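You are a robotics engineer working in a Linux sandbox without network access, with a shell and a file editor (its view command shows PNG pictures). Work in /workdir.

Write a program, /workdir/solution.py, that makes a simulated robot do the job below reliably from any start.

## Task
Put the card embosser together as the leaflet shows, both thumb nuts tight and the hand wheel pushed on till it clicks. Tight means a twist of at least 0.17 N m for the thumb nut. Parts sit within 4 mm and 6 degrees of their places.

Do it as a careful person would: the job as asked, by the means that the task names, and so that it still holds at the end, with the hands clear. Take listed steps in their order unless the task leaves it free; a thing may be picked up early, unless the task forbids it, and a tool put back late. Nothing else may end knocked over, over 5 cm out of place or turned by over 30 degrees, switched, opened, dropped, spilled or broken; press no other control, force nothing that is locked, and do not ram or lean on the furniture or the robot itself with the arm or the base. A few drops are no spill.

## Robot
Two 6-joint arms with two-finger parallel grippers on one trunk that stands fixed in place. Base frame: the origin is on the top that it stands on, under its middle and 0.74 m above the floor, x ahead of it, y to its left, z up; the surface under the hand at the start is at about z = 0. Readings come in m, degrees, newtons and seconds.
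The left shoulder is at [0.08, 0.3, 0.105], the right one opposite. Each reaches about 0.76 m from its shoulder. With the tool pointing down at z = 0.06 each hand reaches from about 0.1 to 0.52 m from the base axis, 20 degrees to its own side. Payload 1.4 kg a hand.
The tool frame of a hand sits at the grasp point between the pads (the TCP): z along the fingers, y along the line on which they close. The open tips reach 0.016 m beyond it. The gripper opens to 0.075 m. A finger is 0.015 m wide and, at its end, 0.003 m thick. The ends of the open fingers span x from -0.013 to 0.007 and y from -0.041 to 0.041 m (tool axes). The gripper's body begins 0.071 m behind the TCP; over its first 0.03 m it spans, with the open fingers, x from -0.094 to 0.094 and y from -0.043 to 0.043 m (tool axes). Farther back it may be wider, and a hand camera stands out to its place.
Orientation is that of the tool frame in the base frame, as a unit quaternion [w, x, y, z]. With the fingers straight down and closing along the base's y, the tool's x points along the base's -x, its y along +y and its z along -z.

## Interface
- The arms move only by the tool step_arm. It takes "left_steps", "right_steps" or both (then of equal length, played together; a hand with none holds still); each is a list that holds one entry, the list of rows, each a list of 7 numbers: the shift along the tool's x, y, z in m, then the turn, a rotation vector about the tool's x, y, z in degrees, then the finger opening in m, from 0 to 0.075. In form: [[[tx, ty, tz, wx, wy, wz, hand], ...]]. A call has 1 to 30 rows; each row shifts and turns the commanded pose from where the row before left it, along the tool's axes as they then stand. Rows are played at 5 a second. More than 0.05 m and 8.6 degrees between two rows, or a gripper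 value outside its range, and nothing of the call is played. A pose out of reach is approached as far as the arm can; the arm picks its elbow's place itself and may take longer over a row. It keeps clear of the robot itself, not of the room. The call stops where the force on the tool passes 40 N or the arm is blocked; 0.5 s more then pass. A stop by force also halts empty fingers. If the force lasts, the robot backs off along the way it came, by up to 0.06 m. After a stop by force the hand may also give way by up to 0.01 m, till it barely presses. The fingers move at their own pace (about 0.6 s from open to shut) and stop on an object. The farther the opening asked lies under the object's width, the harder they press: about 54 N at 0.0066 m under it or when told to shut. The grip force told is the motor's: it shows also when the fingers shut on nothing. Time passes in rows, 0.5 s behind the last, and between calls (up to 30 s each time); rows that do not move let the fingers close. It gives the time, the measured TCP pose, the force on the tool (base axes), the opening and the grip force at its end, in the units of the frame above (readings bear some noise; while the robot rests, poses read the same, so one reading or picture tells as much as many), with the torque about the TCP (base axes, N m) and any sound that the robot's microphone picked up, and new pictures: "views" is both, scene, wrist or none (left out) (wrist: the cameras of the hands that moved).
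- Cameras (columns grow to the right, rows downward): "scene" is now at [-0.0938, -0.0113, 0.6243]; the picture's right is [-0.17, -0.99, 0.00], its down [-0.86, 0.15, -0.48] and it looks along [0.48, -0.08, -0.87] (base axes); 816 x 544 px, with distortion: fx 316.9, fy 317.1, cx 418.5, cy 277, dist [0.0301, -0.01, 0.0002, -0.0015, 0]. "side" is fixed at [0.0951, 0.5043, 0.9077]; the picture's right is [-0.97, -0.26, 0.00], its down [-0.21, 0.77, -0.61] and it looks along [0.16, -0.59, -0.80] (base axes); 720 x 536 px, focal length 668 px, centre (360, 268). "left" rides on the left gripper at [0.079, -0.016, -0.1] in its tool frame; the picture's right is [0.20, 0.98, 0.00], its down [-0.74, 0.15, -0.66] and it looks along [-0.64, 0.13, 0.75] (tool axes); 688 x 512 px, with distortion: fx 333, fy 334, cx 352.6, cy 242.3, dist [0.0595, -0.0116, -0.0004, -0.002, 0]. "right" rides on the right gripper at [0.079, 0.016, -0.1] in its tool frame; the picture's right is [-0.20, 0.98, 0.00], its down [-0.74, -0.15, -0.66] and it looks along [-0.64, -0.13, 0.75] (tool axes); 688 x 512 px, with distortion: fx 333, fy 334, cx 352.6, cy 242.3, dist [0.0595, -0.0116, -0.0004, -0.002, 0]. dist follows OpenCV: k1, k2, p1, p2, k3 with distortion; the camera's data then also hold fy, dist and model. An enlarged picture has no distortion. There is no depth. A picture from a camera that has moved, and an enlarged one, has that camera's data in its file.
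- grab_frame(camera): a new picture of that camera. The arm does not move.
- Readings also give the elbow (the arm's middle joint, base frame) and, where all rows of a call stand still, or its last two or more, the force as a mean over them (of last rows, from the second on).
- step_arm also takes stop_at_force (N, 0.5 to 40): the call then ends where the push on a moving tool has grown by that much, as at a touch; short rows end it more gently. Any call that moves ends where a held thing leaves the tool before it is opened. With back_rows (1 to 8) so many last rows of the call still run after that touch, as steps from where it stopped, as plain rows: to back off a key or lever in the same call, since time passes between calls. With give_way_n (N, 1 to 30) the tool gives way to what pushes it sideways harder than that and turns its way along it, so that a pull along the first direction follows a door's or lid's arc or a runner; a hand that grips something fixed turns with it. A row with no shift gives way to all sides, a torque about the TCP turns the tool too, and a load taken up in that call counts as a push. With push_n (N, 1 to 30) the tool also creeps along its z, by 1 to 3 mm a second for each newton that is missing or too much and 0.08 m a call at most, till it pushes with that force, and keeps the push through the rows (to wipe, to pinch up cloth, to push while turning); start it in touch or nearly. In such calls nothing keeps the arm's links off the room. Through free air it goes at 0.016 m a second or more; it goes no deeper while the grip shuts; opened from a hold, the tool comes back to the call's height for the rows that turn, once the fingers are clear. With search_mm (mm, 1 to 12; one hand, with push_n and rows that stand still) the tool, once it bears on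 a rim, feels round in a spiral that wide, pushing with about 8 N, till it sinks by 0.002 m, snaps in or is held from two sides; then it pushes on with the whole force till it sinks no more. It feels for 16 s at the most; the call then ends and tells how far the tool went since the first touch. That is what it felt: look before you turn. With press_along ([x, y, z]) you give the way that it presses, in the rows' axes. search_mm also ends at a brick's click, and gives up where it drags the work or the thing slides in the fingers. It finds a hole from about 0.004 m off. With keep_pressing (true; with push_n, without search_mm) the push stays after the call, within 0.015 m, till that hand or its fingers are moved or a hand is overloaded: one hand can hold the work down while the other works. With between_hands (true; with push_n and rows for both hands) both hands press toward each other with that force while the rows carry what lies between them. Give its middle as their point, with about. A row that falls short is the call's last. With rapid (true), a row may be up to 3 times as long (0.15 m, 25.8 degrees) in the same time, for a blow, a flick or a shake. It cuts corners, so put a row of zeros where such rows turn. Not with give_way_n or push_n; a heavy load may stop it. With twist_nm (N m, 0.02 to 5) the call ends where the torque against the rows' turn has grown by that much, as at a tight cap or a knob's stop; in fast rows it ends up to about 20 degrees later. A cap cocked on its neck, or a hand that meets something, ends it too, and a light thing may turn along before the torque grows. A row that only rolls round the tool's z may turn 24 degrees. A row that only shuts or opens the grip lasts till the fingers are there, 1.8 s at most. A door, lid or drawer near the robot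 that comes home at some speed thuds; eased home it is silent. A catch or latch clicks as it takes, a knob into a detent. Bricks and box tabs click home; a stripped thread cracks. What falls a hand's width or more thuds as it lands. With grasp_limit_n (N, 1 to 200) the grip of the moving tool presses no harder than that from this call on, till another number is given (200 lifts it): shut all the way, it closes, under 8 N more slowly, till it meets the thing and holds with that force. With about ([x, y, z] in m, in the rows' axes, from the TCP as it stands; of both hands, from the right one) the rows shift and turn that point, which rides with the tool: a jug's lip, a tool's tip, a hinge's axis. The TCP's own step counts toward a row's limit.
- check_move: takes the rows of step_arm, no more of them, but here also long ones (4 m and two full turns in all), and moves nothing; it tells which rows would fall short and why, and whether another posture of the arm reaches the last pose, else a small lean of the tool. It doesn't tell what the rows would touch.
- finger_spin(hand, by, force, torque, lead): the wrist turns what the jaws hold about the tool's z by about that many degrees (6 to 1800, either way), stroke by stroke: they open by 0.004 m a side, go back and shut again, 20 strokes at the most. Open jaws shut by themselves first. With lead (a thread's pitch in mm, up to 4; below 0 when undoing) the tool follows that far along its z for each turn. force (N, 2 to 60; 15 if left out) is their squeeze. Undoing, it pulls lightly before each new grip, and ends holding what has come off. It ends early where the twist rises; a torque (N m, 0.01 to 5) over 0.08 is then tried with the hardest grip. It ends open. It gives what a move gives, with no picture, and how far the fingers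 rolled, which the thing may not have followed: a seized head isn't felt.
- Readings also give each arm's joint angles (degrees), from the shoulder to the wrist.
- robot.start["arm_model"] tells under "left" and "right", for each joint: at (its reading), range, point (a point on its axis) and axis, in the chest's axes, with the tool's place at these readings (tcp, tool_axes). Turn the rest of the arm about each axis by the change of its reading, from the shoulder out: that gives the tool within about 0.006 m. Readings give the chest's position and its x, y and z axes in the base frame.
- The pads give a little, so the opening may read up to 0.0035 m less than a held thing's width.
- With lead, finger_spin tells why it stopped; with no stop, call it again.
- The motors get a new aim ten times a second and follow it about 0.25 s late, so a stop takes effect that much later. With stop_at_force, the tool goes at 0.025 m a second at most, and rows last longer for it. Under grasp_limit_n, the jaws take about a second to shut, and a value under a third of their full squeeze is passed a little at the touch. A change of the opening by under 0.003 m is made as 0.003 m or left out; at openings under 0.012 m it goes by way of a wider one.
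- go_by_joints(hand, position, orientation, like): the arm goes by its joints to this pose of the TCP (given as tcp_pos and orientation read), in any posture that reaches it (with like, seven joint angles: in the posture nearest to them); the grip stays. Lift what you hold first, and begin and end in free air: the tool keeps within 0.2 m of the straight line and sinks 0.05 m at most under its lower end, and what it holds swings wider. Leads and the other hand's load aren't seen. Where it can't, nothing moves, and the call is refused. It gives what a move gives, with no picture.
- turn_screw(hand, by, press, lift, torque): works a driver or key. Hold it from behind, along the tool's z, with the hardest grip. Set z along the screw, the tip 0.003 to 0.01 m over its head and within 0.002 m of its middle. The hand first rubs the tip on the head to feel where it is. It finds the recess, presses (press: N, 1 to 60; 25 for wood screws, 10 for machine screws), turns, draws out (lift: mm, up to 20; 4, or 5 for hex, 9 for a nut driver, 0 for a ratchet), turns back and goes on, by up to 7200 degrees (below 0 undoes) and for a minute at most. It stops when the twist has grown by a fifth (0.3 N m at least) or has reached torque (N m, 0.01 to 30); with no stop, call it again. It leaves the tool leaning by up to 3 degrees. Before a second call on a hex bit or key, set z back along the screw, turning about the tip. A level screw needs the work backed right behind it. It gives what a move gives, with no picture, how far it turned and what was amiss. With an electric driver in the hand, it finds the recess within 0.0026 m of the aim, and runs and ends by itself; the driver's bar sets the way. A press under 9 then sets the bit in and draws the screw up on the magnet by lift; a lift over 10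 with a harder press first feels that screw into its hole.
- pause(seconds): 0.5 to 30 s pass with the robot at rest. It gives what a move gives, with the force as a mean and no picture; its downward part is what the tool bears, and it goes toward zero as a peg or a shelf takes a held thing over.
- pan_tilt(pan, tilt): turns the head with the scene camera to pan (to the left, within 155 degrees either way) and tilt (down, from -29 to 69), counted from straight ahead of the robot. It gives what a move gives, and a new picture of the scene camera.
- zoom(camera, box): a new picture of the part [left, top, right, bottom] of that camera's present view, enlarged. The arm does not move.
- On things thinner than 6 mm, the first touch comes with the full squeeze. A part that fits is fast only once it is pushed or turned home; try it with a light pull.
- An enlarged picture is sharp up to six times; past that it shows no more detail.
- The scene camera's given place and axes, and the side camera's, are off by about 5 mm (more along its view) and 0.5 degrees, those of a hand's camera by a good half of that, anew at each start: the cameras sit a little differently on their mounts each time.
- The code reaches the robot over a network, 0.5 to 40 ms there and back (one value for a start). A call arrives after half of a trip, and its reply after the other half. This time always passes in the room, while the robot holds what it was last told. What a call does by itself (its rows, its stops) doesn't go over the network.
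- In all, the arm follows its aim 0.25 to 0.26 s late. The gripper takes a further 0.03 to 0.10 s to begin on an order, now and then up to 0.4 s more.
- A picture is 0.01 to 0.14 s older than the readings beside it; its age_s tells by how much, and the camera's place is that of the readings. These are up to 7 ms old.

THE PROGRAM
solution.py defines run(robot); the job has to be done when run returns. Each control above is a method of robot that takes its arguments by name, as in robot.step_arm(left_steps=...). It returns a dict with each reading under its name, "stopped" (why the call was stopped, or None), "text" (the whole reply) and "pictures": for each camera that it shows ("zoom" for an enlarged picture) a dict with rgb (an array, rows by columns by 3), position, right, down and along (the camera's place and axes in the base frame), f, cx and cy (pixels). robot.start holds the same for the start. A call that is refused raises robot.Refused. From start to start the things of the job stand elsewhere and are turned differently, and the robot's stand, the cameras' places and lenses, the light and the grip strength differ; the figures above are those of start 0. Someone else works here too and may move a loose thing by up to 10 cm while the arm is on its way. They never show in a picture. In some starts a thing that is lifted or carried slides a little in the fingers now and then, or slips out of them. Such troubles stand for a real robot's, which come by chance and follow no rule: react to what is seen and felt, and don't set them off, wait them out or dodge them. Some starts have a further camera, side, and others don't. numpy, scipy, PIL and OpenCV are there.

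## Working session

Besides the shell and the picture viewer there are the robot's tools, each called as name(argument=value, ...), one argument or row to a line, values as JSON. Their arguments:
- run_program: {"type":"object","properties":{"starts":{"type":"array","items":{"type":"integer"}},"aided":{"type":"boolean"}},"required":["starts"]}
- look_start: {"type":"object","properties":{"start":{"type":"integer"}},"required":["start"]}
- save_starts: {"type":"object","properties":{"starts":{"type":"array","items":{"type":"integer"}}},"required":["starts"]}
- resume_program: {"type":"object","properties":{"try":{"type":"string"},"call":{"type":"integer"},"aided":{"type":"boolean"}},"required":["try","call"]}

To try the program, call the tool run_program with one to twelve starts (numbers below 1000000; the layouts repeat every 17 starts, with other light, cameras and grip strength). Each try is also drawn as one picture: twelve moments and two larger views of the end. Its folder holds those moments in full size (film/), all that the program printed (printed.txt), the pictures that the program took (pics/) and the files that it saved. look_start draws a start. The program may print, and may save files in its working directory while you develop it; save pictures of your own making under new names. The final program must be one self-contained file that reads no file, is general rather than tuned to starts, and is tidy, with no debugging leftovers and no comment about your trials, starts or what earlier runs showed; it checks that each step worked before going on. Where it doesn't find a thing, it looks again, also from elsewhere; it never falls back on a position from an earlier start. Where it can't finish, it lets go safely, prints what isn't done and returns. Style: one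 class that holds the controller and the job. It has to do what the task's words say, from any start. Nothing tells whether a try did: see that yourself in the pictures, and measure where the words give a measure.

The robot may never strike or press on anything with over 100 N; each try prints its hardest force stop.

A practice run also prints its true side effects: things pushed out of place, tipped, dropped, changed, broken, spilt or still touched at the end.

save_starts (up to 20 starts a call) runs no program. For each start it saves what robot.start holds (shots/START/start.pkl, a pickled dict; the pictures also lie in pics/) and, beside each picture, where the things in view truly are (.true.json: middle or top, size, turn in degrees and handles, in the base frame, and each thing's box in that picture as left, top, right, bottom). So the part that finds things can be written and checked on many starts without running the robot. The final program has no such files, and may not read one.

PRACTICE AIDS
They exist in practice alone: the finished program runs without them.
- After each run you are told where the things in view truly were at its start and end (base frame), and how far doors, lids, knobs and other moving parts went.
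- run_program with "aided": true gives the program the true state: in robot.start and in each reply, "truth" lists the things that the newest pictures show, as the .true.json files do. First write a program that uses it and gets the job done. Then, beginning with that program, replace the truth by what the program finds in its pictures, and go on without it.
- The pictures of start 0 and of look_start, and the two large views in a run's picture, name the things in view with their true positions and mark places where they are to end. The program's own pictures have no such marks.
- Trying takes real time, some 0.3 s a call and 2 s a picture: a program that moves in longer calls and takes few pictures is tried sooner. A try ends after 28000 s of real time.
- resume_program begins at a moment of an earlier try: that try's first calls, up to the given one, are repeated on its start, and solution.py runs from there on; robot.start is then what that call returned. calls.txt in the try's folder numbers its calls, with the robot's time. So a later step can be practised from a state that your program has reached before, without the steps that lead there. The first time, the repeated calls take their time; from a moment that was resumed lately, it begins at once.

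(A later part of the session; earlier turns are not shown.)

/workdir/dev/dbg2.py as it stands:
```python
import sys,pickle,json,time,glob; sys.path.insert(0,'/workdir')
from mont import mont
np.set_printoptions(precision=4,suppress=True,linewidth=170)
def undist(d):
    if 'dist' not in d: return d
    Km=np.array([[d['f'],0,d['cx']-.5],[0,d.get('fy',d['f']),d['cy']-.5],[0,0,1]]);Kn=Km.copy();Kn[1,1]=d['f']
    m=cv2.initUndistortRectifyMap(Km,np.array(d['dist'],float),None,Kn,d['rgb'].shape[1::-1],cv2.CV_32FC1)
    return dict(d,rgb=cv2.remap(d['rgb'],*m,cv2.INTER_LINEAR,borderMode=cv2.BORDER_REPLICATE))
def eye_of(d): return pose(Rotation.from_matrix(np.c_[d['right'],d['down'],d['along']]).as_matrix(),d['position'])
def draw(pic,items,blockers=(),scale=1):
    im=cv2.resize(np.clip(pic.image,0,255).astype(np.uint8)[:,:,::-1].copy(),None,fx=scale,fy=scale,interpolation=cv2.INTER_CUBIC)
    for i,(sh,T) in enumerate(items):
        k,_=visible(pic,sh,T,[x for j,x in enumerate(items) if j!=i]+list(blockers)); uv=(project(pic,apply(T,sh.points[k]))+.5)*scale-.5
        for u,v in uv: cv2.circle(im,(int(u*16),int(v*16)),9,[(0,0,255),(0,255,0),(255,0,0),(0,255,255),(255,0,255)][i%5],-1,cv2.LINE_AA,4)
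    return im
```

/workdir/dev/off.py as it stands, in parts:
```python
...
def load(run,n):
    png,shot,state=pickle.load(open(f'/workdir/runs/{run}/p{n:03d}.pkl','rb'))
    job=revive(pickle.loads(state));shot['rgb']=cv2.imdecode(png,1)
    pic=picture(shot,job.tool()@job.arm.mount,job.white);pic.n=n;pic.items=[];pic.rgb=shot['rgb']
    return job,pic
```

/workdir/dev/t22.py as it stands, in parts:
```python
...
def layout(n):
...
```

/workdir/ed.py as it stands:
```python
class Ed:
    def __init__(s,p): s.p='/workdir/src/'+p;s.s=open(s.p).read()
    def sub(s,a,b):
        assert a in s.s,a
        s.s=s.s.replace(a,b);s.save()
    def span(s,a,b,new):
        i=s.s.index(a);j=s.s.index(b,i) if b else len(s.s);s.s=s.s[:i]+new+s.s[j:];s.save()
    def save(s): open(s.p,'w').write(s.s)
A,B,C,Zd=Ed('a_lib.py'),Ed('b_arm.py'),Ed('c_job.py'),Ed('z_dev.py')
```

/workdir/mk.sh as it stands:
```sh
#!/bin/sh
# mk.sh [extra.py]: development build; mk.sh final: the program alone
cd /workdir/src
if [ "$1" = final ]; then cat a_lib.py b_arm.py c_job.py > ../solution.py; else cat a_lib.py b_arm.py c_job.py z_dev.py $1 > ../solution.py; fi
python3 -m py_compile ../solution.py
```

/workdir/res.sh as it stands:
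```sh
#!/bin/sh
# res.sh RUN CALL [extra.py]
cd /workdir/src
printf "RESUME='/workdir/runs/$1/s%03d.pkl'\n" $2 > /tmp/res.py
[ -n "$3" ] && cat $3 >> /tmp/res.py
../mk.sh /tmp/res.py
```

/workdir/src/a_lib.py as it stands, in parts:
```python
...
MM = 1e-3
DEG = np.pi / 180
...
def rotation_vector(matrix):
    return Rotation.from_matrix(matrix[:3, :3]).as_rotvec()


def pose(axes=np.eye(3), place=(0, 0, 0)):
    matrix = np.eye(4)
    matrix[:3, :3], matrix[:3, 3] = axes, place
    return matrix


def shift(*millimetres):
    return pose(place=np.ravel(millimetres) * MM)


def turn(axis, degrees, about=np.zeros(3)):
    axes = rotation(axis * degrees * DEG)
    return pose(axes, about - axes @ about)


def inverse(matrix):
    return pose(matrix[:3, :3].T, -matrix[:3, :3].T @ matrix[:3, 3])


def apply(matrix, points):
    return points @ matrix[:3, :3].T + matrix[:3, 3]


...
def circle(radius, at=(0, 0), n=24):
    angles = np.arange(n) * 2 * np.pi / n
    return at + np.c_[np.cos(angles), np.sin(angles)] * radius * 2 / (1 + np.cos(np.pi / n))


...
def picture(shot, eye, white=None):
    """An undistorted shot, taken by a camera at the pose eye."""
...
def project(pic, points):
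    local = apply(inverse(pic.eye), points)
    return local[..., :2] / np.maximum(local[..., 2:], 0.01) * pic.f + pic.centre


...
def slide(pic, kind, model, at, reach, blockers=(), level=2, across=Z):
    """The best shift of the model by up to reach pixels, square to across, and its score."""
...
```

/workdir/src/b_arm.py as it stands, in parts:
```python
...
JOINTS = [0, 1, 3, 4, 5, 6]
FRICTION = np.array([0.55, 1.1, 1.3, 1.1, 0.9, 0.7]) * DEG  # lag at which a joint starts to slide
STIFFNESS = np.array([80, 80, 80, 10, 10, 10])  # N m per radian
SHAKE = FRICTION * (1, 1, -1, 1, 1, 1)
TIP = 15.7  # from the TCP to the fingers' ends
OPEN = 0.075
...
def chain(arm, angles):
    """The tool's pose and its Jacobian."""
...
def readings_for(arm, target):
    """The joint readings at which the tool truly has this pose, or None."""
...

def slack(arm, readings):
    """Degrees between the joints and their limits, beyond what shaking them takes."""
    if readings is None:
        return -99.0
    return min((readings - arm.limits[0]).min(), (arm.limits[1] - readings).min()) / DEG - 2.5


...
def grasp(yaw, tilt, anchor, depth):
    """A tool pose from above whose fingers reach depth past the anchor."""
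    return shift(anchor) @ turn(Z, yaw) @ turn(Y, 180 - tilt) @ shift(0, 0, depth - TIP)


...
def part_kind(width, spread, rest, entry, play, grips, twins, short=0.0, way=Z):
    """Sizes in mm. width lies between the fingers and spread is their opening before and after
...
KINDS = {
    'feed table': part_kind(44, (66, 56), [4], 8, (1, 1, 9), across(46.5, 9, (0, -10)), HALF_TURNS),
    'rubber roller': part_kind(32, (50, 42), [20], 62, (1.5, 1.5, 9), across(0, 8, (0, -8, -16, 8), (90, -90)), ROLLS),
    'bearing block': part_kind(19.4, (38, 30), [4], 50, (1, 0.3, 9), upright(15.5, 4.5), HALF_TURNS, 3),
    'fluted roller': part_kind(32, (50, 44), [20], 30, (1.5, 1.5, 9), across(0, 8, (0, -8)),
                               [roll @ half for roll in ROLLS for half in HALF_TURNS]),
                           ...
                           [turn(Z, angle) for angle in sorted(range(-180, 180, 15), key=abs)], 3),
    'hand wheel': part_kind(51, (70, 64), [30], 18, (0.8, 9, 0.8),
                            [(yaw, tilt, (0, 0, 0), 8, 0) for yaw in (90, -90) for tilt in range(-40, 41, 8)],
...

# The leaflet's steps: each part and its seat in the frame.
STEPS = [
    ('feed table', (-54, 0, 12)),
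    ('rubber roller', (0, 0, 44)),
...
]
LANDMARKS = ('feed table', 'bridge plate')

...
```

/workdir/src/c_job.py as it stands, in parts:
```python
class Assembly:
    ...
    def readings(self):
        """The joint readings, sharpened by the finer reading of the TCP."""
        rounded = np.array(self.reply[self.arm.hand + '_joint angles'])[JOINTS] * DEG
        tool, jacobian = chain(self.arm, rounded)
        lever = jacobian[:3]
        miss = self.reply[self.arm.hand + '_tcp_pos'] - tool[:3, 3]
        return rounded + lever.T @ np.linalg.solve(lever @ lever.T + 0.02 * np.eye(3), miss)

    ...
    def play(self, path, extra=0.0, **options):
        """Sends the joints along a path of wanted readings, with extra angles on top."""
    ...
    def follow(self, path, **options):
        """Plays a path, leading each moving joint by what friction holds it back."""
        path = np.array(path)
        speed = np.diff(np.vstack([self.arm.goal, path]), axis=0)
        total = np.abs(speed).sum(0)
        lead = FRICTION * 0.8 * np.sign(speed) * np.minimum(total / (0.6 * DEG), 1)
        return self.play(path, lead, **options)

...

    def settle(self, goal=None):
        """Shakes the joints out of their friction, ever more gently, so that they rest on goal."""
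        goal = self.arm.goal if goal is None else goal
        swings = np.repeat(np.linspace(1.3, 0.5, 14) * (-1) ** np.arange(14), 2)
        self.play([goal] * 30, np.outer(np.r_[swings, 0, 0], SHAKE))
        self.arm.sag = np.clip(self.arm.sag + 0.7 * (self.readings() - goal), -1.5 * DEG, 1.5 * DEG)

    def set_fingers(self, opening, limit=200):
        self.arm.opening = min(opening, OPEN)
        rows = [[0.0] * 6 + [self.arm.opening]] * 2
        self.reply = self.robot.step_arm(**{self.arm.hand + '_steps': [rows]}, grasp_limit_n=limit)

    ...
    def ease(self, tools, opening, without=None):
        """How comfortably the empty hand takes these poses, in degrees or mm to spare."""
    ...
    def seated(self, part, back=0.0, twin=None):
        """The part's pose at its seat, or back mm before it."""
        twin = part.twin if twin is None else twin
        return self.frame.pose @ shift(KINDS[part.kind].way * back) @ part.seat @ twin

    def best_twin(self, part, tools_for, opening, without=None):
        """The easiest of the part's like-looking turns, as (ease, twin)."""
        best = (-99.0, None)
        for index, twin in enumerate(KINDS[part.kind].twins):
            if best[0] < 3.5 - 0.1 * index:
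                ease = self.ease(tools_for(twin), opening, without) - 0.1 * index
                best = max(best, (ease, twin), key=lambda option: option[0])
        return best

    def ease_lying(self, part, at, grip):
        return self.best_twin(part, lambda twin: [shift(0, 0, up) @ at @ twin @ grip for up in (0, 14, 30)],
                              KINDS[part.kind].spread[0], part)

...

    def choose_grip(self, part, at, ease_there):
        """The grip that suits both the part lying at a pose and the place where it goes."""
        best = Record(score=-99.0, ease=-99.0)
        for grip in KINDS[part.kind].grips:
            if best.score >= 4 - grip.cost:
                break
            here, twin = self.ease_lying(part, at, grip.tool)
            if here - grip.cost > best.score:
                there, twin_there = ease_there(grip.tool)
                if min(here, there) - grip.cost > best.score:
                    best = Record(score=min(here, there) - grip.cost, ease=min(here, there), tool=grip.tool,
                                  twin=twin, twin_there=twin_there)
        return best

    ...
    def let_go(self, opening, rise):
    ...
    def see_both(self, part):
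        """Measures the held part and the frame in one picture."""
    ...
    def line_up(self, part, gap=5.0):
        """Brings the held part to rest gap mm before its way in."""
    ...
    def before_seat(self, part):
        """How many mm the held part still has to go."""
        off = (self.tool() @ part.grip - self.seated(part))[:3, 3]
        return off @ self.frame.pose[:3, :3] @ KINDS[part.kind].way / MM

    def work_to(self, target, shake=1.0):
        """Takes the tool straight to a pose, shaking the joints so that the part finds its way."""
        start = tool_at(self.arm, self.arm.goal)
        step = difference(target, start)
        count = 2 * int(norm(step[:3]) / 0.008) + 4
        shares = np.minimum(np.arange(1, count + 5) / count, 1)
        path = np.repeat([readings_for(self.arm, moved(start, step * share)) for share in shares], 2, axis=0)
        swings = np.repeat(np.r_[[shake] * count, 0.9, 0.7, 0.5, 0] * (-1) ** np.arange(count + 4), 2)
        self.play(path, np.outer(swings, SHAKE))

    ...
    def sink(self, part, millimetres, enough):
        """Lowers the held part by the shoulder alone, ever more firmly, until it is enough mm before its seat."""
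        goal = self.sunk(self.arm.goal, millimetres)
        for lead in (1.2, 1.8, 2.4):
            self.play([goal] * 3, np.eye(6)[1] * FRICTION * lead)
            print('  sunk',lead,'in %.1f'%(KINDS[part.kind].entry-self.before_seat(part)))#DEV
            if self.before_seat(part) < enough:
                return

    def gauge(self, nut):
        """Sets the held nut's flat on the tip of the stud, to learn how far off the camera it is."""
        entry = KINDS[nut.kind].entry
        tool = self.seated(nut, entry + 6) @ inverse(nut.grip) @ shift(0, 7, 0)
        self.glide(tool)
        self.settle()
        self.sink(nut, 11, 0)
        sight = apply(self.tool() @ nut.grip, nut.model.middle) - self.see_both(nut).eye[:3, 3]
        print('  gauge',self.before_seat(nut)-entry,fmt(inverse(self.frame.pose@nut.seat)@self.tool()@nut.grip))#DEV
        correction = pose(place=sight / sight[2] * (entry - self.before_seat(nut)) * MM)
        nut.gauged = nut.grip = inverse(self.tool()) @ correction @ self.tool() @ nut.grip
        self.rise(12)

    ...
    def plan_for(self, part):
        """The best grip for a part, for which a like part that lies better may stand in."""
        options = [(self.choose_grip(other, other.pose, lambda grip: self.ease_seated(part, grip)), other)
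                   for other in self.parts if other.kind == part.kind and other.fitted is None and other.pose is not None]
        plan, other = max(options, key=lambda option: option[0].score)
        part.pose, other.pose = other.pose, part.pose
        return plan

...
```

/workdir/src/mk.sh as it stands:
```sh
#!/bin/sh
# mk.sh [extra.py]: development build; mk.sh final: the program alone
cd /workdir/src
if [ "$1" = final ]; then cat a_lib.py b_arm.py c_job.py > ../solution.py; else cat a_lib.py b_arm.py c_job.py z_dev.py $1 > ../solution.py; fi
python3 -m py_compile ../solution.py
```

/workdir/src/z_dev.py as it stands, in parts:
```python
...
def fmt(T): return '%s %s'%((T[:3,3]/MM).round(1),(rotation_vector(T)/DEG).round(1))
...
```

```bash
cd /workdir && cat runs/036*/printed.txt
```

```text
at [ 61.41  61.45  35.93  82.52 123.8  -25.8 ]
A 2 f [0.39 1.77 0.81 0.62 1.35 0.75] sag [-0.07  1.13 -1.44  0.9  -0.37  0.07] swing [-4.22  2.94  4.92]
A 2 f [0.34 2.1  1.64 1.11 1.25 0.8 ] sag [-0.    0.84 -0.87  0.73 -0.29  0.02] swing [-4.55  2.69  4.3 ]
A 2.5 f [0.24 1.66 0.65 0.53 1.26 0.75] sag [ 0.01  0.8  -1.01  0.67 -0.12  0.12] swing [-6.22  4.45  4.17]
A 1.7 f [0.34 1.67 0.2  0.24 1.33 0.69] sag [ 0.12  0.52 -0.24  0.17 -0.32 -0.18] swing [-3.57  3.24  7.15]
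A 2 f [0.34 1.79 1.01 0.59 1.11 0.75] sag [-0.04  0.93 -0.63  0.52 -0.32 -0.13] swing [-4.38  2.41  4.8 ]
  settle [-0.19 -0.12  0.06 -0.13 -0.02  0.12] [ 1.22 -0.66  0.53]
  settle [-0.14  0.26 -0.26  0.14  0.01  0.18] [ 0.79 -0.7  -0.97]
  settle [ 0.08  0.29 -0.37  0.16  0.05  0.26] [-0.38  0.62 -0.8 ]
  settle [-0.1   0.08 -0.34  0.17  0.03  0.03] [ 0.82 -0.22  0.79]
  lead [  0.43   5.82 -11.42   5.88  -0.01   0.51] [-0.1   0.99 -2.41 -1.24  0.    0.18] [ 5.11  8.05 -0.06]
  lead [-0.43 -6.5  12.81 -6.59 -0.01 -0.51] [-0.02 -0.37  0.33 -0.28  0.01 -0.19] [0.46 0.15 1.59]
  lead [  0.43   6.24 -12.28   6.32   0.01   0.51] [-0.01  0.44 -0.16 -0.55 -0.01  0.28] [ 0.81  1.66 -3.38]
  lead [-0.43 -6.29 12.38 -6.38 -0.02 -0.51] [ 0.02  0.46 -0.97  0.51  0.02  0.21] [0.09 0.73 0.33]
at [27.61 22.5  65.91 82.67 94.68 26.31]
A 2 f [0.41 1.04 0.84 0.52 0.5  0.4 ] sag [ 0.13  0.8  -0.88  0.76  0.41  0.15] swing [-0.64  1.1   0.41]
A 2 f [0.56 1.25 1.   0.69 1.09 0.7 ] sag [ 0.17  0.53 -0.54  0.5   0.21  0.05] swing [-1.01  1.53  1.02]
A 2.5 f [0.36 1.19 1.15 0.8  0.81 0.75] sag [ 0.15  0.68 -0.81  0.64  0.25  0.15] swing [-1.12  2.7  -0.6 ]
A 1.7 f [0.5  1.24 0.94 0.61 1.02 0.79] sag [ 0.17  0.45 -0.24  0.3   0.22  0.15] swing [-1.25  1.12  1.61]
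A 2 f [0.44 1.38 1.17 0.84 0.83 0.71] sag [ 0.13  0.55 -0.58  0.61  0.16  0.05] swing [-1.06  1.5   1.04]
  settle [-0.1  -0.04  0.11 -0.07  0.1   0.1 ] [ 0.38 -0.77 -0.26]
  settle [-0.01 -0.04  0.27 -0.23  0.16  0.06] [ 0.32 -0.38 -0.93]
  settle [ 0.09  0.21 -0.28  0.01  0.08 -0.05] [ 0.76  0.76 -0.13]
  settle [-0.05 -0.04 -0.11  0.01  0.17  0.  ] [ 0.65 -0.61  0.66]
  lead [ 1.06  1.05 -1.52  0.55  0.14  1.05] [-0.03  0.16 -0.22  0.2   0.24  0.25] [ 0.43 -0.55 -0.04]
  lead [-1.06 -1.06  1.53 -0.56 -0.14 -1.05] [ 0.16  0.15 -0.   -0.21 -0.06  0.05] [ 0.36  1.6  -0.88]
  lead [ 1.06  1.06 -1.54  0.56  0.14  1.05] [-0.09  0.24 -0.34  0.26  0.07 -0.06] [ 0.59 -0.64 -0.03]
  lead [-1.06 -1.06  1.54 -0.57 -0.14 -1.05] [ 0.01  0.16 -0.07 -0.25 -0.09  0.06] [ 1.12  1.02 -0.69]
at [ -0.02 -10.38 123.55  61.79  90.06  -0.96]
A 2 f [0.5  0.93 1.18 0.7  0.9  0.8 ] sag [ 0.24  0.14 -0.17  0.37  0.22  0.11] swing [ 0.16 -0.04  2.24]
A 2 f [0.65 0.67 0.98 0.54 1.   0.7 ] sag [ 0.17 -0.02 -0.11  0.18  0.13  0.21] swing [ 0.32 -0.2   2.26]
A 2.5 f [0.45 0.79 1.2  0.87 0.93 0.71] sag [ 0.19  0.08 -0.19  0.21  0.22  0.16] swing [1.34 0.21 2.7 ]
A 1.7 f [0.48 0.76 1.16 0.78 0.88 0.74] sag [ 0.09  0.22 -0.17  0.33  0.07 -0.04] swing [0.09 0.05 1.09]
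A 2 f [0.46 0.65 1.07 0.68 0.99 0.7 ] sag [ 0.18  0.17 -0.28  0.32  0.12  0.11] swing [0.48 0.43 1.75]
  settle [-0.04 -0.04  0.1  -0.1   0.01  0.08] [-0.06 -0.13 -0.3 ]
  settle [-0.06  0.04  0.15 -0.16  0.08  0.04] [-0.09 -0.39 -0.78]
  settle [ 0.06 -0.02  0.16 -0.13  0.14  0.12] [-0.22 -0.1  -0.6 ]
  settle [ 0.04 -0.07  0.1  -0.05  0.06  0.09] [-0.24  0.05 -0.18]
  lead [ 2.    0.04 -0.03 -0.01  0.14  1.99] [-0.37  0.09 -0.01  0.03 -0.07 -0.11] [-0.08 -1.13 -0.24]
  lead [-1.99 -0.02  0.02  0.01 -0.13 -1.99] [ 0.16 -0.1   0.01 -0.04 -0.13  0.01] [0.16 0.93 0.26]
  lead [ 2.    0.03 -0.02 -0.02  0.14  1.99] [-0.34  0.07 -0.01  0.09  0.1  -0.1 ] [-0.3  -1.57 -0.13]
  lead [-2.   -0.02  0.02  0.01 -0.13 -1.99] [ 0.12 -0.06  0.04 -0.09 -0.09 -0.  ] [ 0.2   0.7  -0.03]
== call 370 t 836 real 72 end
```

```bash
cd /workdir && cat > /tmp/e4.py <<'E'
from ed import *
B.span("FRICTION = ","TIP = ","""STIFFNESS = np.array([80, 80, 80, 10, 10, 10])  # N m per radian
SHAKE = np.array([1, 1, -1, 1, 1, 1])  # joints that swing like this hardly move the tool
""")
B.sub("def slack(",'''def friction(readings):
    """The lag at which each joint starts to slide. The shoulder's grows as the arm reaches out."""
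    shoulder = np.maximum(np.asarray(readings) * np.eye(6)[1], -15 * DEG)
    return np.array([0.5, 0.88, 1.2, 0.95, 1.0, 0.72]) * DEG + 0.015 * shoulder


def slack(''')
C.sub("lead = FRICTION * 0.8 *","lead = friction(path) * 0.85 *")
C.span("    def settle(","    def set_fingers(",'''    def shake(self, goal, extra=0.0):
        """Shakes the joints out of their friction, ever more gently, so that they rest on goal."""
        swings = np.repeat(np.linspace(1.3, 0.55, 14) * (-1) ** np.arange(14), 2)
        self.play([goal] * 30, extra + np.outer(np.r_[swings, 0, 0], SHAKE * friction(goal)))

    def settle(self, goal=None):
        """Brings the free arm to rest on goal, and learns how it sags there."""
        goal = self.arm.goal if goal is None else goal
        self.shake(goal)
        self.arm.sag = np.clip(self.arm.sag + 0.7 * (self.readings() - goal), -1.5 * DEG, 1.5 * DEG)

''')
C.sub("self.play(path, np.outer(swings, SHAKE))","self.play(path, np.outer(swings, SHAKE) * friction(path))")
C.sub("""        for lead in (1.2, 1.8, 2.4):
            self.play([goal] * 3, np.eye(6)[1] * FRICTION * lead)
""","""        for lead in (0.1, 0.7, 1.3):
            self.play([goal] * 3, np.eye(6)[1] * (friction(goal) + lead * DEG))
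""")
C.sub("    def gauge(",'''    def press(self, wheel, back, force):
        """Presses the held wheel along the stub, back mm before its seat. Each joint is led by
        what the force bends it, so the soft wrist keeps the wheel square."""
        at = self.seated(wheel, back)
        goal = readings_for(self.arm, at @ inverse(wheel.grip))
        tool, jacobian = chain(self.arm, goal + self.arm.offset)
        push = -self.frame.pose[:3, 1] * force
        self.shake(goal, np.r_[push, np.cross(at[:3, 3] - tool[:3, 3], push)] @ jacobian / STIFFNESS)

    def gauge(''')
E
python3 /tmp/e4.py && cat > dev/x4.py <<'E'
def main(job):
    part=job.held;kind=KINDS[part.kind]
    def rep(s):
        job.see_both(part)
        print(s,'before %.1f'%job.before_seat(part),fmt(inverse(job.seated(part))@job.tool()@part.grip),'grip',fmt(part.grip),job.reply['right_contact_force'],job.reply['right_moment'])
    job.line_up(part,3)
    job.press(part,16,1);rep('in')
    assert job.before_seat(part)<15.5
    for force in (2,4,8,12,16,20,25,30):
        job.press(part,max(job.before_seat(part)-2,0),force)
        clicked='click' in job.reply['text']
        rep('force %d'%force)
        if clicked: break
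    job.press(part,job.before_seat(part),0);rep('relaxed')
    job.let_go(kind.spread[1],70)
E
./res.sh 033_start1 313 /workdir/dev/x4.py
```

```text
(no output)
```

resume_program(
  try="033_start1",
  call=313,
)

```text
start 1: the program ran to its end; ended at 811 s after 36 calls; force stops 0; side effects: emboss wheel is still touched; picture: runs/037_start1/film.png
truly, at the start (base frame, m): rubber roller middle [0.406, -0.261, 0.022], turned -179.0 degrees; fluted roller middle [0.469, -0.27, 0.022], turned -179.0 degrees; bearing block middle [0.281, -0.28, 0.016], turned -89.0 degrees; pressure block middle [0.234, -0.281, 0.015], turned -89.0 degrees; bearing block middle [0.281, -0.325, 0.016], turned -89.0 degrees; pressure block middle [0.234, -0.326, 0.015], turned -89.0 degrees; bridge plate middle [0.338, -0.227, 0.018], turned -89.0 degrees; feed table middle [0.247, -0.199, 0.03], turned -89.0 degrees; thumb nut middle [0.284, -0.371, 0.013], turned -89.0 degrees; thumb nut middle [0.234, -0.372, 0.013], turned -89.0 degrees; hand wheel middle [0.34, -0.355, 0.032], turned 1.0 degrees; parts board middle [0.356, -0.267, 0.007], turned -89.0 degrees; tie ribbon middle [0.364, 0.105, 0.001]; leaflet middle [0.634, -0.27, 0.133], turned -90.0 degrees; leaflet middle [0.634, 0.16, 0.133], turned -90.0 degrees; leaflet middle [0.634, 0.59, 0.133], turned -90.0 degrees
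truly, at the end (base frame, m): rubber roller middle [0.38, -0.056, 0.046], turned 180.0 degrees; fluted roller middle [0.38, -0.064, 0.078], turned -180.0 degrees; bearing block middle [0.38, -0.005, 0.062], turned -90.0 degrees; pressure block middle [0.38, -0.005, 0.093], turned -89.0 degrees; bridge plate middle [0.38, -0.065, 0.106], turned -90.0 degrees; feed table middle [0.326, -0.065, 0.038], turned -90.0 degrees; thumb nut middle [0.284, -0.371, 0.013], turned -89.0 degrees; thumb nut middle [0.234, -0.372, 0.013], turned -89.0 degrees; hand wheel middle [0.381, 0.016, 0.046], turned 179.0 degrees; tie ribbon middle [0.364, 0.105, 0.001]; leaflet middle [0.634, 0.16, 0.133], turned -90.0 degrees; parts board middle [0.356, -0.267, 0.007], turned -89.0 degrees; leaflet middle [0.634, 0.59, 0.133], turned -90.0 degrees; leaflet middle [0.634, -0.27, 0.133], turned -90.0 degrees
[ 0.01 -0.13 -0.09  0.1  -0.01 -0.22] grip [ 0.1 -0.1  8.2] [-119.1  118.5  -17. ]
  line up 322 height 3.0 off [-0.16 -0.17 -1.29] joints [ 0.02  0.28 -0.22  0.07  0.07  0.43] grip [ 0.2 -0.1  8.1] [-119.1  118.5  -16.9]
  line up 324 height 2.5 off [ 0.1  -0.1  -2.16] joints [ 0.01  0.14  0.28 -0.21  0.21  0.02] grip [ 0.2 -0.   8. ] [-119.   118.4  -16.9]
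  line up 326 height 3.4 off [ 0.17 -0.1   2.06] joints [-0.08  0.13 -0.41  0.36  0.04 -0.12] grip [ 0.1 -0.1  8.1] [-119.1  118.3  -16.8]
  line up 328 height 2.5 off [-0.78 -0.18 -1.18] joints [ 0.06 -0.07  0.3  -0.02  0.05 -0.14] grip [ 0.2 -0.   8. ] [-119.   118.4  -16.8]
in before 13.0 [-0.3 13.   0.6] [-0.5  0.4 -0.3] grip [ 0.2 -0.1  8.2] [-119.3  118.3  -16.7] [-0.1, -1.1, -1.4] [0.0, 0.02, -0.02]
force 2 before 2.3 [-0.2  2.3 -0.3] [-1.2  0.5  0.7] grip [-0.5 -0.   8.6] [-118.4  118.4  -17.1] [-0.2, -0.4, -1.8] [-0.03, -0.05, -0.02]
force 4 before 2.0 [-0.2  2.  -0.5] [ 1.3  0.1 -0.4] grip [-0.9 -0.4  8.6] [-118.4  117.4  -18.3] [0.1, 3.2, -0.7] [0.03, -0.04, 0.02]
force 8 before 1.7 [-0.2  1.7 -0.2] [ 0.2 -0.1 -0.2] grip [-0.7 -0.2  8.6] [-118.5  117.8  -17.3] [0.3, 8.5, -2.1] [0.08, -0.03, 0.11]
force 12 before 2.1 [ 0.1  2.1 -0.5] [ 1.3 -0.1 -0.2] grip [-1.2 -0.3  8.9] [-118.   117.5  -18. ] [-0.4, 9.8, -3.4] [0.06, -0.04, 0.08]
force 16 before 2.0 [ 0.2  2.  -1.1] [ 0.6 -0.2 -0.2] grip [-1.3 -0.2  9. ] [-117.8  117.7  -17.7] [-0.1, 15.4, -1.4] [0.08, 0.0, 0.09]
force 20 before 2.0 [ 1.2  2.  -1.8] [ 1.  -0.9 -0.9] grip [-1.3 -0.3  9. ] [-117.9  117.4  -17.7] [-2.4, 17.2, -1.1] [0.05, 0.0, 0.11]
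  ! 343 step_arm None heard: snap
force 25 before 1.5 [ 1.2  1.5 -1.8] [ 1.6 -0.7 -1.2] grip [-1.5 -0.6  8.8] [-117.8  116.7  -18.5] [-6.9, 17.1, -0.4] [0.02, -0.01, 0.14]
force 30 before 2.6 [ 1.5  2.6 -3.2] [ 2.9 -0.5 -1. ] grip [-3.  -0.7  9.6] [-116.4  116.3  -20.4] [-9.7, 18.2, 1.5] [-0.02, 0.01, 0.16]
   see 349 hand wheel NONE
   see 349 hand wheel NONE
Traceback (most recent call last):
  File "solution.py", line 1384, in run
    try: main(job)
         ~~~~^^^^^
  File "solution.py", line 1408, in main
    job.press(part,job.before_seat(part),0);rep('relaxed')
                                            ~~~^^^^^^^^^^^
  File "solution.py", line 1398, in rep
    job.see_both(part)
    ~~~~~~~~~~~~^^^^^^
  File "solution.py", line 1067, in see_both
    raise RuntimeError(f'the {part.kind} has left the fingers')
RuntimeError: the hand wheel has left the fingers

== call 349 t 811 real 95 end
```

```bash
cd /workdir && head -5 runs/037*/printed.txt
```

```text
  line up 316 height 3.2 off [ 0.17 -0.11  1.93] joints [ 0.08 -0.49  0.5  -0.23  0.07 -0.14] grip [ 0.1 -0.1  8.2] [-119.1  118.5  -16.9]
  line up 318 height 3.6 off [ 0.63 -0.09  1.65] joints [-0.02 -0.31  0.12 -0.38  0.05 -0.05] grip [ 0.1 -0.1  8.1] [-119.1  118.5  -17. ]
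  line up 320 height 3.0 off [ 0.29 -0.06  1.46] joints [ 0.01 -0.13 -0.09  0.1  -0.01 -0.22] grip [ 0.1 -0.1  8.2] [-119.1  118.5  -17. ]
  line up 322 height 3.0 off [-0.16 -0.17 -1.29] joints [ 0.02  0.28 -0.22  0.07  0.07  0.43] grip [ 0.2 -0.1  8.1] [-119.1  118.5  -16.9]
  line up 324 height 2.5 off [ 0.1  -0.1  -2.16] joints [ 0.01  0.14  0.28 -0.21  0.21  0.02] grip [ 0.2 -0.   8. ] [-119.   118.4  -16.9]
```

```bash
cd /workdir && cat > /tmp/e5.py <<'E'
from ed import *
B.sub("def slack(",'''def bend(arm, readings, point, force):
    """How far each joint's command has to lead it for the tool to press with a force at a point."""
    tool, jacobian = chain(arm, readings + arm.offset)
    return np.r_[force, np.cross(point - tool[:3, 3], force)] @ jacobian / STIFFNESS


def slack(''')
C.span("        tool, jacobian = chain(self.arm, goal + self.arm.offset)\n        push","    def gauge(",'''        self.shake(goal, bend(self.arm, goal, at[:3, 3], -at[:3, 1] * force))

''')
E
python3 /tmp/e5.py && ./mk.sh && cat > dev/t43.py <<'E'
__name__='x';exec(open('t22.py').read())
for n in (1,2):
    j=layout(n);j.site=j.frame.pose
    for p in j.parts[:10]: p.pose=j.seated(p)
    w=j.parts[10];print('layout',n,fmt(w.pose))
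    for yaw in (90,-90):
      for tilt in range(-32,33,8):
        g=grasp(yaw,tilt,(0,0,0),8);out=[]
        for roll in (0,-15,-30,-45,-60):
            tw=turn(Y,roll);e=j.ease([j.seated(w,b,tw)@g for b in (30,0,9)],0.064,w)
            q=readings_for(j.arm,j.seated(w,0,tw)@g)
            if q is None: out.append('      -        ');continue
            F=max([f for f in range(0,60) if slack(j.arm,q+bend(j.arm,q,j.seated(w)[:3,3],-Y*f))>-1.5]+[0])
            q2=readings_for(j.arm,j.seated(w,22,tw)@g)
            out.append('%4.0f F%2d J3 %3.0f'%(e,F,q2[2]/DEG if q2 is not None else 0))
        print(yaw,'%3d'%tilt,'lying %3.0f |'%j.ease_lying(w,w.pose,g)[0],' |'.join(out))
E
cd dev && python3 t43.py
```

```text
layout 1 [ 340. -355.   32.] [0. 0. 1.]
90 -32 lying   4 |       -         |      -         |      -         | -99 F 0 J3   0 | -99 F 0 J3   0
90 -24 lying   4 |       -         |      -         | -99 F 0 J3   0 |  -3 F14 J3  40 |   0 F28 J3  52
90 -16 lying   4 |       -         | -99 F 0 J3   0 |   4 F15 J3  46 |   3 F32 J3  63 |   0 F57 J3  74
90  -8 lying   4 |       -         |   2 F11 J3  42 |   2 F28 J3  64 |   3 F48 J3  79 |   1 F57 J3  91
90   0 lying   4 |  -99 F 4 J3  25 |  -6 F22 J3  60 |  -3 F39 J3  78 |   1 F59 J3  92 |   1 F51 J3 103
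90   8 lying   4 |  -13 F15 J3  50 |  -9 F32 J3  73 |  -6 F50 J3  89 |  -6 F59 J3 102 |  -7 F53 J3 113
90  16 lying   4 |  -15 F26 J3  64 | -12 F42 J3  83 | -10 F59 J3  99 |  -9 F59 J3 111 | -10 F57 J3 122
90  24 lying   0 |  -18 F37 J3  76 | -15 F54 J3  93 | -11 F59 J3 107 |  -9 F59 J3 119 | -10 F59 J3 129
90  32 lying  -0 |  -21 F51 J3  86 | -18 F59 J3 101 | -15 F59 J3 114 | -11 F59 J3 126 | -18 F59 J3 135
-90 -32 lying  -2 |  -14 F 0 J3 105 | -12 F 0 J3 117 |  -9 F 0 J3 128 |  -4 F59 J3 138 | -25 F59 J3 145
-90 -24 lying  -7 |  -14 F 0 J3  98 | -14 F 0 J3 111 | -11 F 0 J3 124 |  -7 F 0 J3 134 | -21 F59 J3 143
-90 -16 lying  -6 |  -15 F 0 J3  90 | -16 F 0 J3 105 | -14 F 0 J3 118 | -11 F 0 J3 130 |  -3 F59 J3 140
-90  -8 lying  -3 |  -16 F 0 J3  81 | -18 F 0 J3  97 | -18 F 0 J3 111 | -16 F 0 J3 124 |  -9 F 0 J3 134
-90   0 lying   4 |  -18 F 0 J3  70 | -22 F 0 J3  88 | -23 F 0 J3 103 | -22 F 0 J3 116 | -17 F 0 J3 127
-90   8 lying   4 |  -21 F 0 J3  58 | -25 F 0 J3  78 | -29 F 0 J3  94 | -30 F 0 J3 107 | -28 F 0 J3 118
-90  16 lying   4 |  -24 F 0 J3  40 | -30 F 0 J3  66 | -35 F 0 J3  83 | -40 F 0 J3  95 | -42 F 0 J3 105
-90  24 lying   4 |  -99 F 0 J3   0 | -35 F 0 J3  50 | -42 F 0 J3  69 | -50 F 0 J3  82 | -59 F 0 J3  90
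-90  32 lying   4 |       -         | -99 F 0 J3   0 | -50 F 0 J3  52 | -61 F 0 J3  66 | -76 F 0 J3  72
layout 2 [ 296. -373.   32.] [0. 0. 7.]
90 -32 lying   4 |       -         |      -         |      -         |      -         |      -        
90 -24 lying   4 |       -         |      -         |      -         |      -         | -99 F 0 J3   0
90 -16 lying   4 |       -         |      -         | -99 F 1 J3   0 |  -3 F13 J3  37 |   0 F24 J3  48
90  -8 lying  -1 |       -         | -99 F 3 J3   0 |   2 F17 J3  47 |   3 F30 J3  62 |   1 F51 J3  72
90   0 lying  -3 |  -99 F 0 J3   0 |  -6 F15 J3  48 |  -3 F29 J3  66 |   1 F45 J3  79 |   1 F59 J3  89
90   8 lying  -3 |  -13 F13 J3  44 |  -9 F26 J3  65 |  -6 F40 J3  80 |  -6 F59 J3  92 |  -7 F54 J3 102
90  16 lying  -1 |  -15 F23 J3  62 | -12 F36 J3  79 | -10 F51 J3  92 |  -9 F59 J3 103 | -10 F55 J3 112
90  24 lying  -1 |  -18 F35 J3  75 | -15 F47 J3  90 | -11 F59 J3 102 |  -9 F59 J3 112 | -10 F59 J3 121
90  32 lying  -6 |  -21 F48 J3  86 | -18 F59 J3  99 | -15 F59 J3 111 | -11 F59 J3 121 | -18 F59 J3 129
-90 -32 lying  -2 |  -24 F 0 J3 109 | -22 F 0 J3 119 | -18 F 0 J3 128 | -11 F 0 J3 136 |  -2 F59 J3 143
-90 -24 lying  -4 |  -24 F 0 J3 100 | -23 F 0 J3 112 | -21 F 0 J3 122 | -15 F 0 J3 131 |  -6 F 0 J3 139
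-90 -16 lying  -2 |  -25 F 0 J3  91 | -25 F 0 J3 104 | -24 F 0 J3 115 | -20 F 0 J3 125 | -12 F 0 J3 134
-90  -8 lying  -3 |  -26 F 0 J3  81 | -28 F 0 J3  95 | -29 F 0 J3 107 | -27 F 0 J3 117 | -20 F 0 J3 126
-90   0 lying  -1 |  -27 F 0 J3  69 | -31 F 0 J3  84 | -34 F 0 J3  97 | -34 F 0 J3 107 | -31 F 0 J3 116
-90   8 lying  -2 |  -29 F 0 J3  54 | -35 F 0 J3  72 | -40 F 0 J3  85 | -43 F 0 J3  96 | -45 F 0 J3 104
-90  16 lying  -0 |  -99 F 0 J3  29 | -39 F 0 J3  57 | -46 F 0 J3  72 | -53 F 0 J3  82 | -61 F 0 J3  89
-90  24 lying   4 |       -         | -44 F 0 J3  33 | -53 F 0 J3  55 | -63 F 0 J3  66 | -77 F 0 J3  71
-90  32 lying   4 |       -         |      -         | -99 F 0 J3  22 | -73 F 0 J3  43 | -90 F 0 J3  49
```

```bash
cd /workdir && cat > /tmp/e6.py <<'E'
from ed import *
C.span("    def best_twin(","    def choose_grip(",'''    def best_twin(self, part, ease_with):
        """The easiest of the part's like-looking turns, as (ease, twin)."""
        best = (-99.0, None)
        for index, twin in enumerate(KINDS[part.kind].twins):
            if best[0] < 3.5 - 0.1 * index:
                best = max(best, (ease_with(twin) - 0.1 * index, twin), key=lambda option: option[0])
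        return best

    def ease_lying(self, part, at, grip):
        return self.best_twin(part, lambda twin: self.ease(
            [shift(0, 0, up) @ at @ twin @ grip for up in (0, 14, 30)], KINDS[part.kind].spread[0], part))

    def ease_seated(self, part, grip):
        kind = KINDS[part.kind]

        def ease_with(twin):
            tools = [self.seated(part, back, twin) @ grip for back in (kind.entry + 12, kind.short, kind.entry / 2)]
            ease = self.ease(tools, kind.spread[1], part)
            if part.kind != 'hand wheel' or ease < -20:
                return ease
            goal, seat = readings_for(self.arm, tools[1]), self.seated(part)
            return min(ease, slack(self.arm, goal + bend(self.arm, goal, seat[:3, 3], -seat[:3, 1] * PUSH)) + 2)

        return self.best_twin(part, ease_with)

''')
B.span("    'hand wheel': part_kind","}\n\n# The leaflet","""    'hand wheel': part_kind(51, (70, 64), [30], 18, (1.2, 9, 1.6),
                            [(90, tilt, (0, 0, 0), 8, abs(tilt + 10) / 8) for tilt in range(-22, 3, 3)]
                            + [(-90, tilt, (0, 0, 0), 8, 2) for tilt in range(0, 25, 8)],
                            [turn(Y, angle) for angle in (0, 10, -10, 20, -20, 30, -30, -40, -46, -52, -58)], way=Y),
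""")
B.sub("LANDMARKS = ","PUSH = 30  # newtons that the wheel may need\nLANDMARKS = ")
E
python3 /tmp/e6.py && ./mk.sh && cat > dev/t43.py <<'E'
__name__='x';exec(open('t22.py').read())
for n in range(17):
    j=layout(n);j.site=j.frame.pose
    for p in j.parts[:10]: p.pose=j.seated(p)
    w=j.parts[10]
    if w.pose is None: continue
    t=time.time();pl=j.plan_for(w);g=pl.tool
    q=readings_for(j.arm,w.pose@pl.twin@g)
    print(n,fmt(w.pose),'ease %.1f'%pl.ease,'tilt %.0f'%-np.degrees(np.arcsin(g[2,0])),'rolls',rotation_vector(pl.twin)[1]/DEG//1,rotation_vector(pl.twin_there)[1]/DEG//1,(q/DEG).round(),'%.1fs'%(time.time()-t))
E
cd dev && python3 t43.py
```

```text
0 [ 329. -387.   32.] [ 0.  0. -8.] ease 3.3 tilt -10 rolls 0.0 -40.0 [ -3.   6. 120.  54. 100. -85.] 0.2s
1 [ 340. -355.   32.] [0. 0. 1.] ease 3.3 tilt -10 rolls 0.0 -40.0 [  4.   6. 121.  54. 100. -87.] 0.2s
2 [ 296. -373.   32.] [0. 0. 7.] ease 0.2 tilt -10 rolls 20.0 -52.0 [  1.  13. 116.  70. 102. -95.] 0.9s
3 [ 345. -370.   32.] [ 0.  0. 10.] ease 3.3 tilt -10 rolls 0.0 -40.0 [   0.    4.  123.   52.  100. -100.] 0.3s
4 [ 345. -401.   32.] [ 0.  0. 12.] ease 3.3 tilt -10 rolls 0.0 -40.0 [  -6.    3.  124.   50.   99. -108.] 0.3s
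5 [ 292. -368.   32.] [ 0.  0. -2.] ease 0.3 tilt -10 rolls -10.0 -52.0 [  2. -13. 139.  45. 101. -86.] 0.8s
6 [ 334. -403.   32.] [ 0.  0. -5.] ease 3.3 tilt -10 rolls 0.0 -40.0 [ -6.   6. 120.  53. 100. -91.] 0.2s
7 [ 355. -375.   32.] [ 0.  0. 10.] ease 3.3 tilt -10 rolls 0.0 -40.0 [  -1.    6.  121.   52.  100. -101.] 0.2s
8 [ 339. -377.   32.] [0. 0. 9.] ease 3.3 tilt -10 rolls 0.0 -40.0 [  -1.    3.  124.   51.  100. -100.] 0.3s
9 [ 338. -367.   32.] [0. 0. 0.] ease 3.3 tilt -10 rolls 0.0 -40.0 [  1.   6. 121.  54. 100. -89.] 0.2s
10 [ 355. -387.   32.] [ 0.  0. 13.] ease 3.3 tilt -10 rolls 0.0 -40.0 [  -3.    5.  122.   50.  100. -106.] 0.2s
11 [ 301. -386.   32.] [ 0.  0. -9.] ease 3.3 tilt -10 rolls 0.0 -40.0 [ -3.   1. 126.  54. 100. -84.] 0.3s
12 [ 341. -373.   32.] [ 0.  0. -2.] ease 3.3 tilt -10 rolls 0.0 -40.0 [  0.   7. 120.  54. 100. -88.] 0.2s
13 [ 305. -315.   32.] [0. 0. 1.] ease 1.7 tilt -7 rolls 0.0 -46.0 [ 12.  -1. 127.  55.  97. -79.] 0.8s
14 [ 305. -377.   32.] [0. 0. 1.] ease -0.9 tilt -13 rolls 20.0 -59.0 [  1.  16. 112.  71. 103. -90.] 0.9s
15 [ 337. -413.   32.] [ 0.  0. -1.] ease 3.3 tilt -10 rolls 0.0 -40.0 [ -8.   6. 121.  52. 100. -97.] 0.2s
16 [ 347. -410.   32.] [0. 0. 1.] ease 3.3 tilt -10 rolls 0.0 -40.0 [ -7.   7. 119.  52. 100. -98.] 0.3s
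```

```bash
cd /workdir && ls shots/14/pics; cat > dev/t44.py <<'E'
__name__='x';exec(open('t22.py').read())
ims=[]
for n in (14,0):
    S=pickle.load(open(f'../shots/{n}/start.pkl','rb'));j=layout(n)
    for cam in ('scene','side'):
        if cam not in S['pictures']: continue
        d=undist(S['pictures'][cam]);pic=picture(d,eye_of(d));im=d['rgb'][:,:,::-1].copy()
        for y,c in ((-435,(0,0,255)),(-460,(0,255,0)),(-485,(255,0,0))):
            for x in range(-400,250,10):
                u,v=project(pic,apply(j.frame.pose,np.array([x,y,0])*MM));cv2.circle(im,(int(u),int(v)),1,c,-1)
        ims.append(cv2.resize(im,(720,500)))
cv2.imwrite('../v/a.jpg',np.vstack([np.hstack(ims[:2]),np.hstack(ims[-2:])]))
E
cd dev && python3 t44.py
```

```text
000_left.json
000_left.png
000_left.true.json
000_right.json
000_right.png
000_right.true.json
000_scene.json
000_scene.png
000_scene.true.json
000_side.json
000_side.png
000_side.true.json
```

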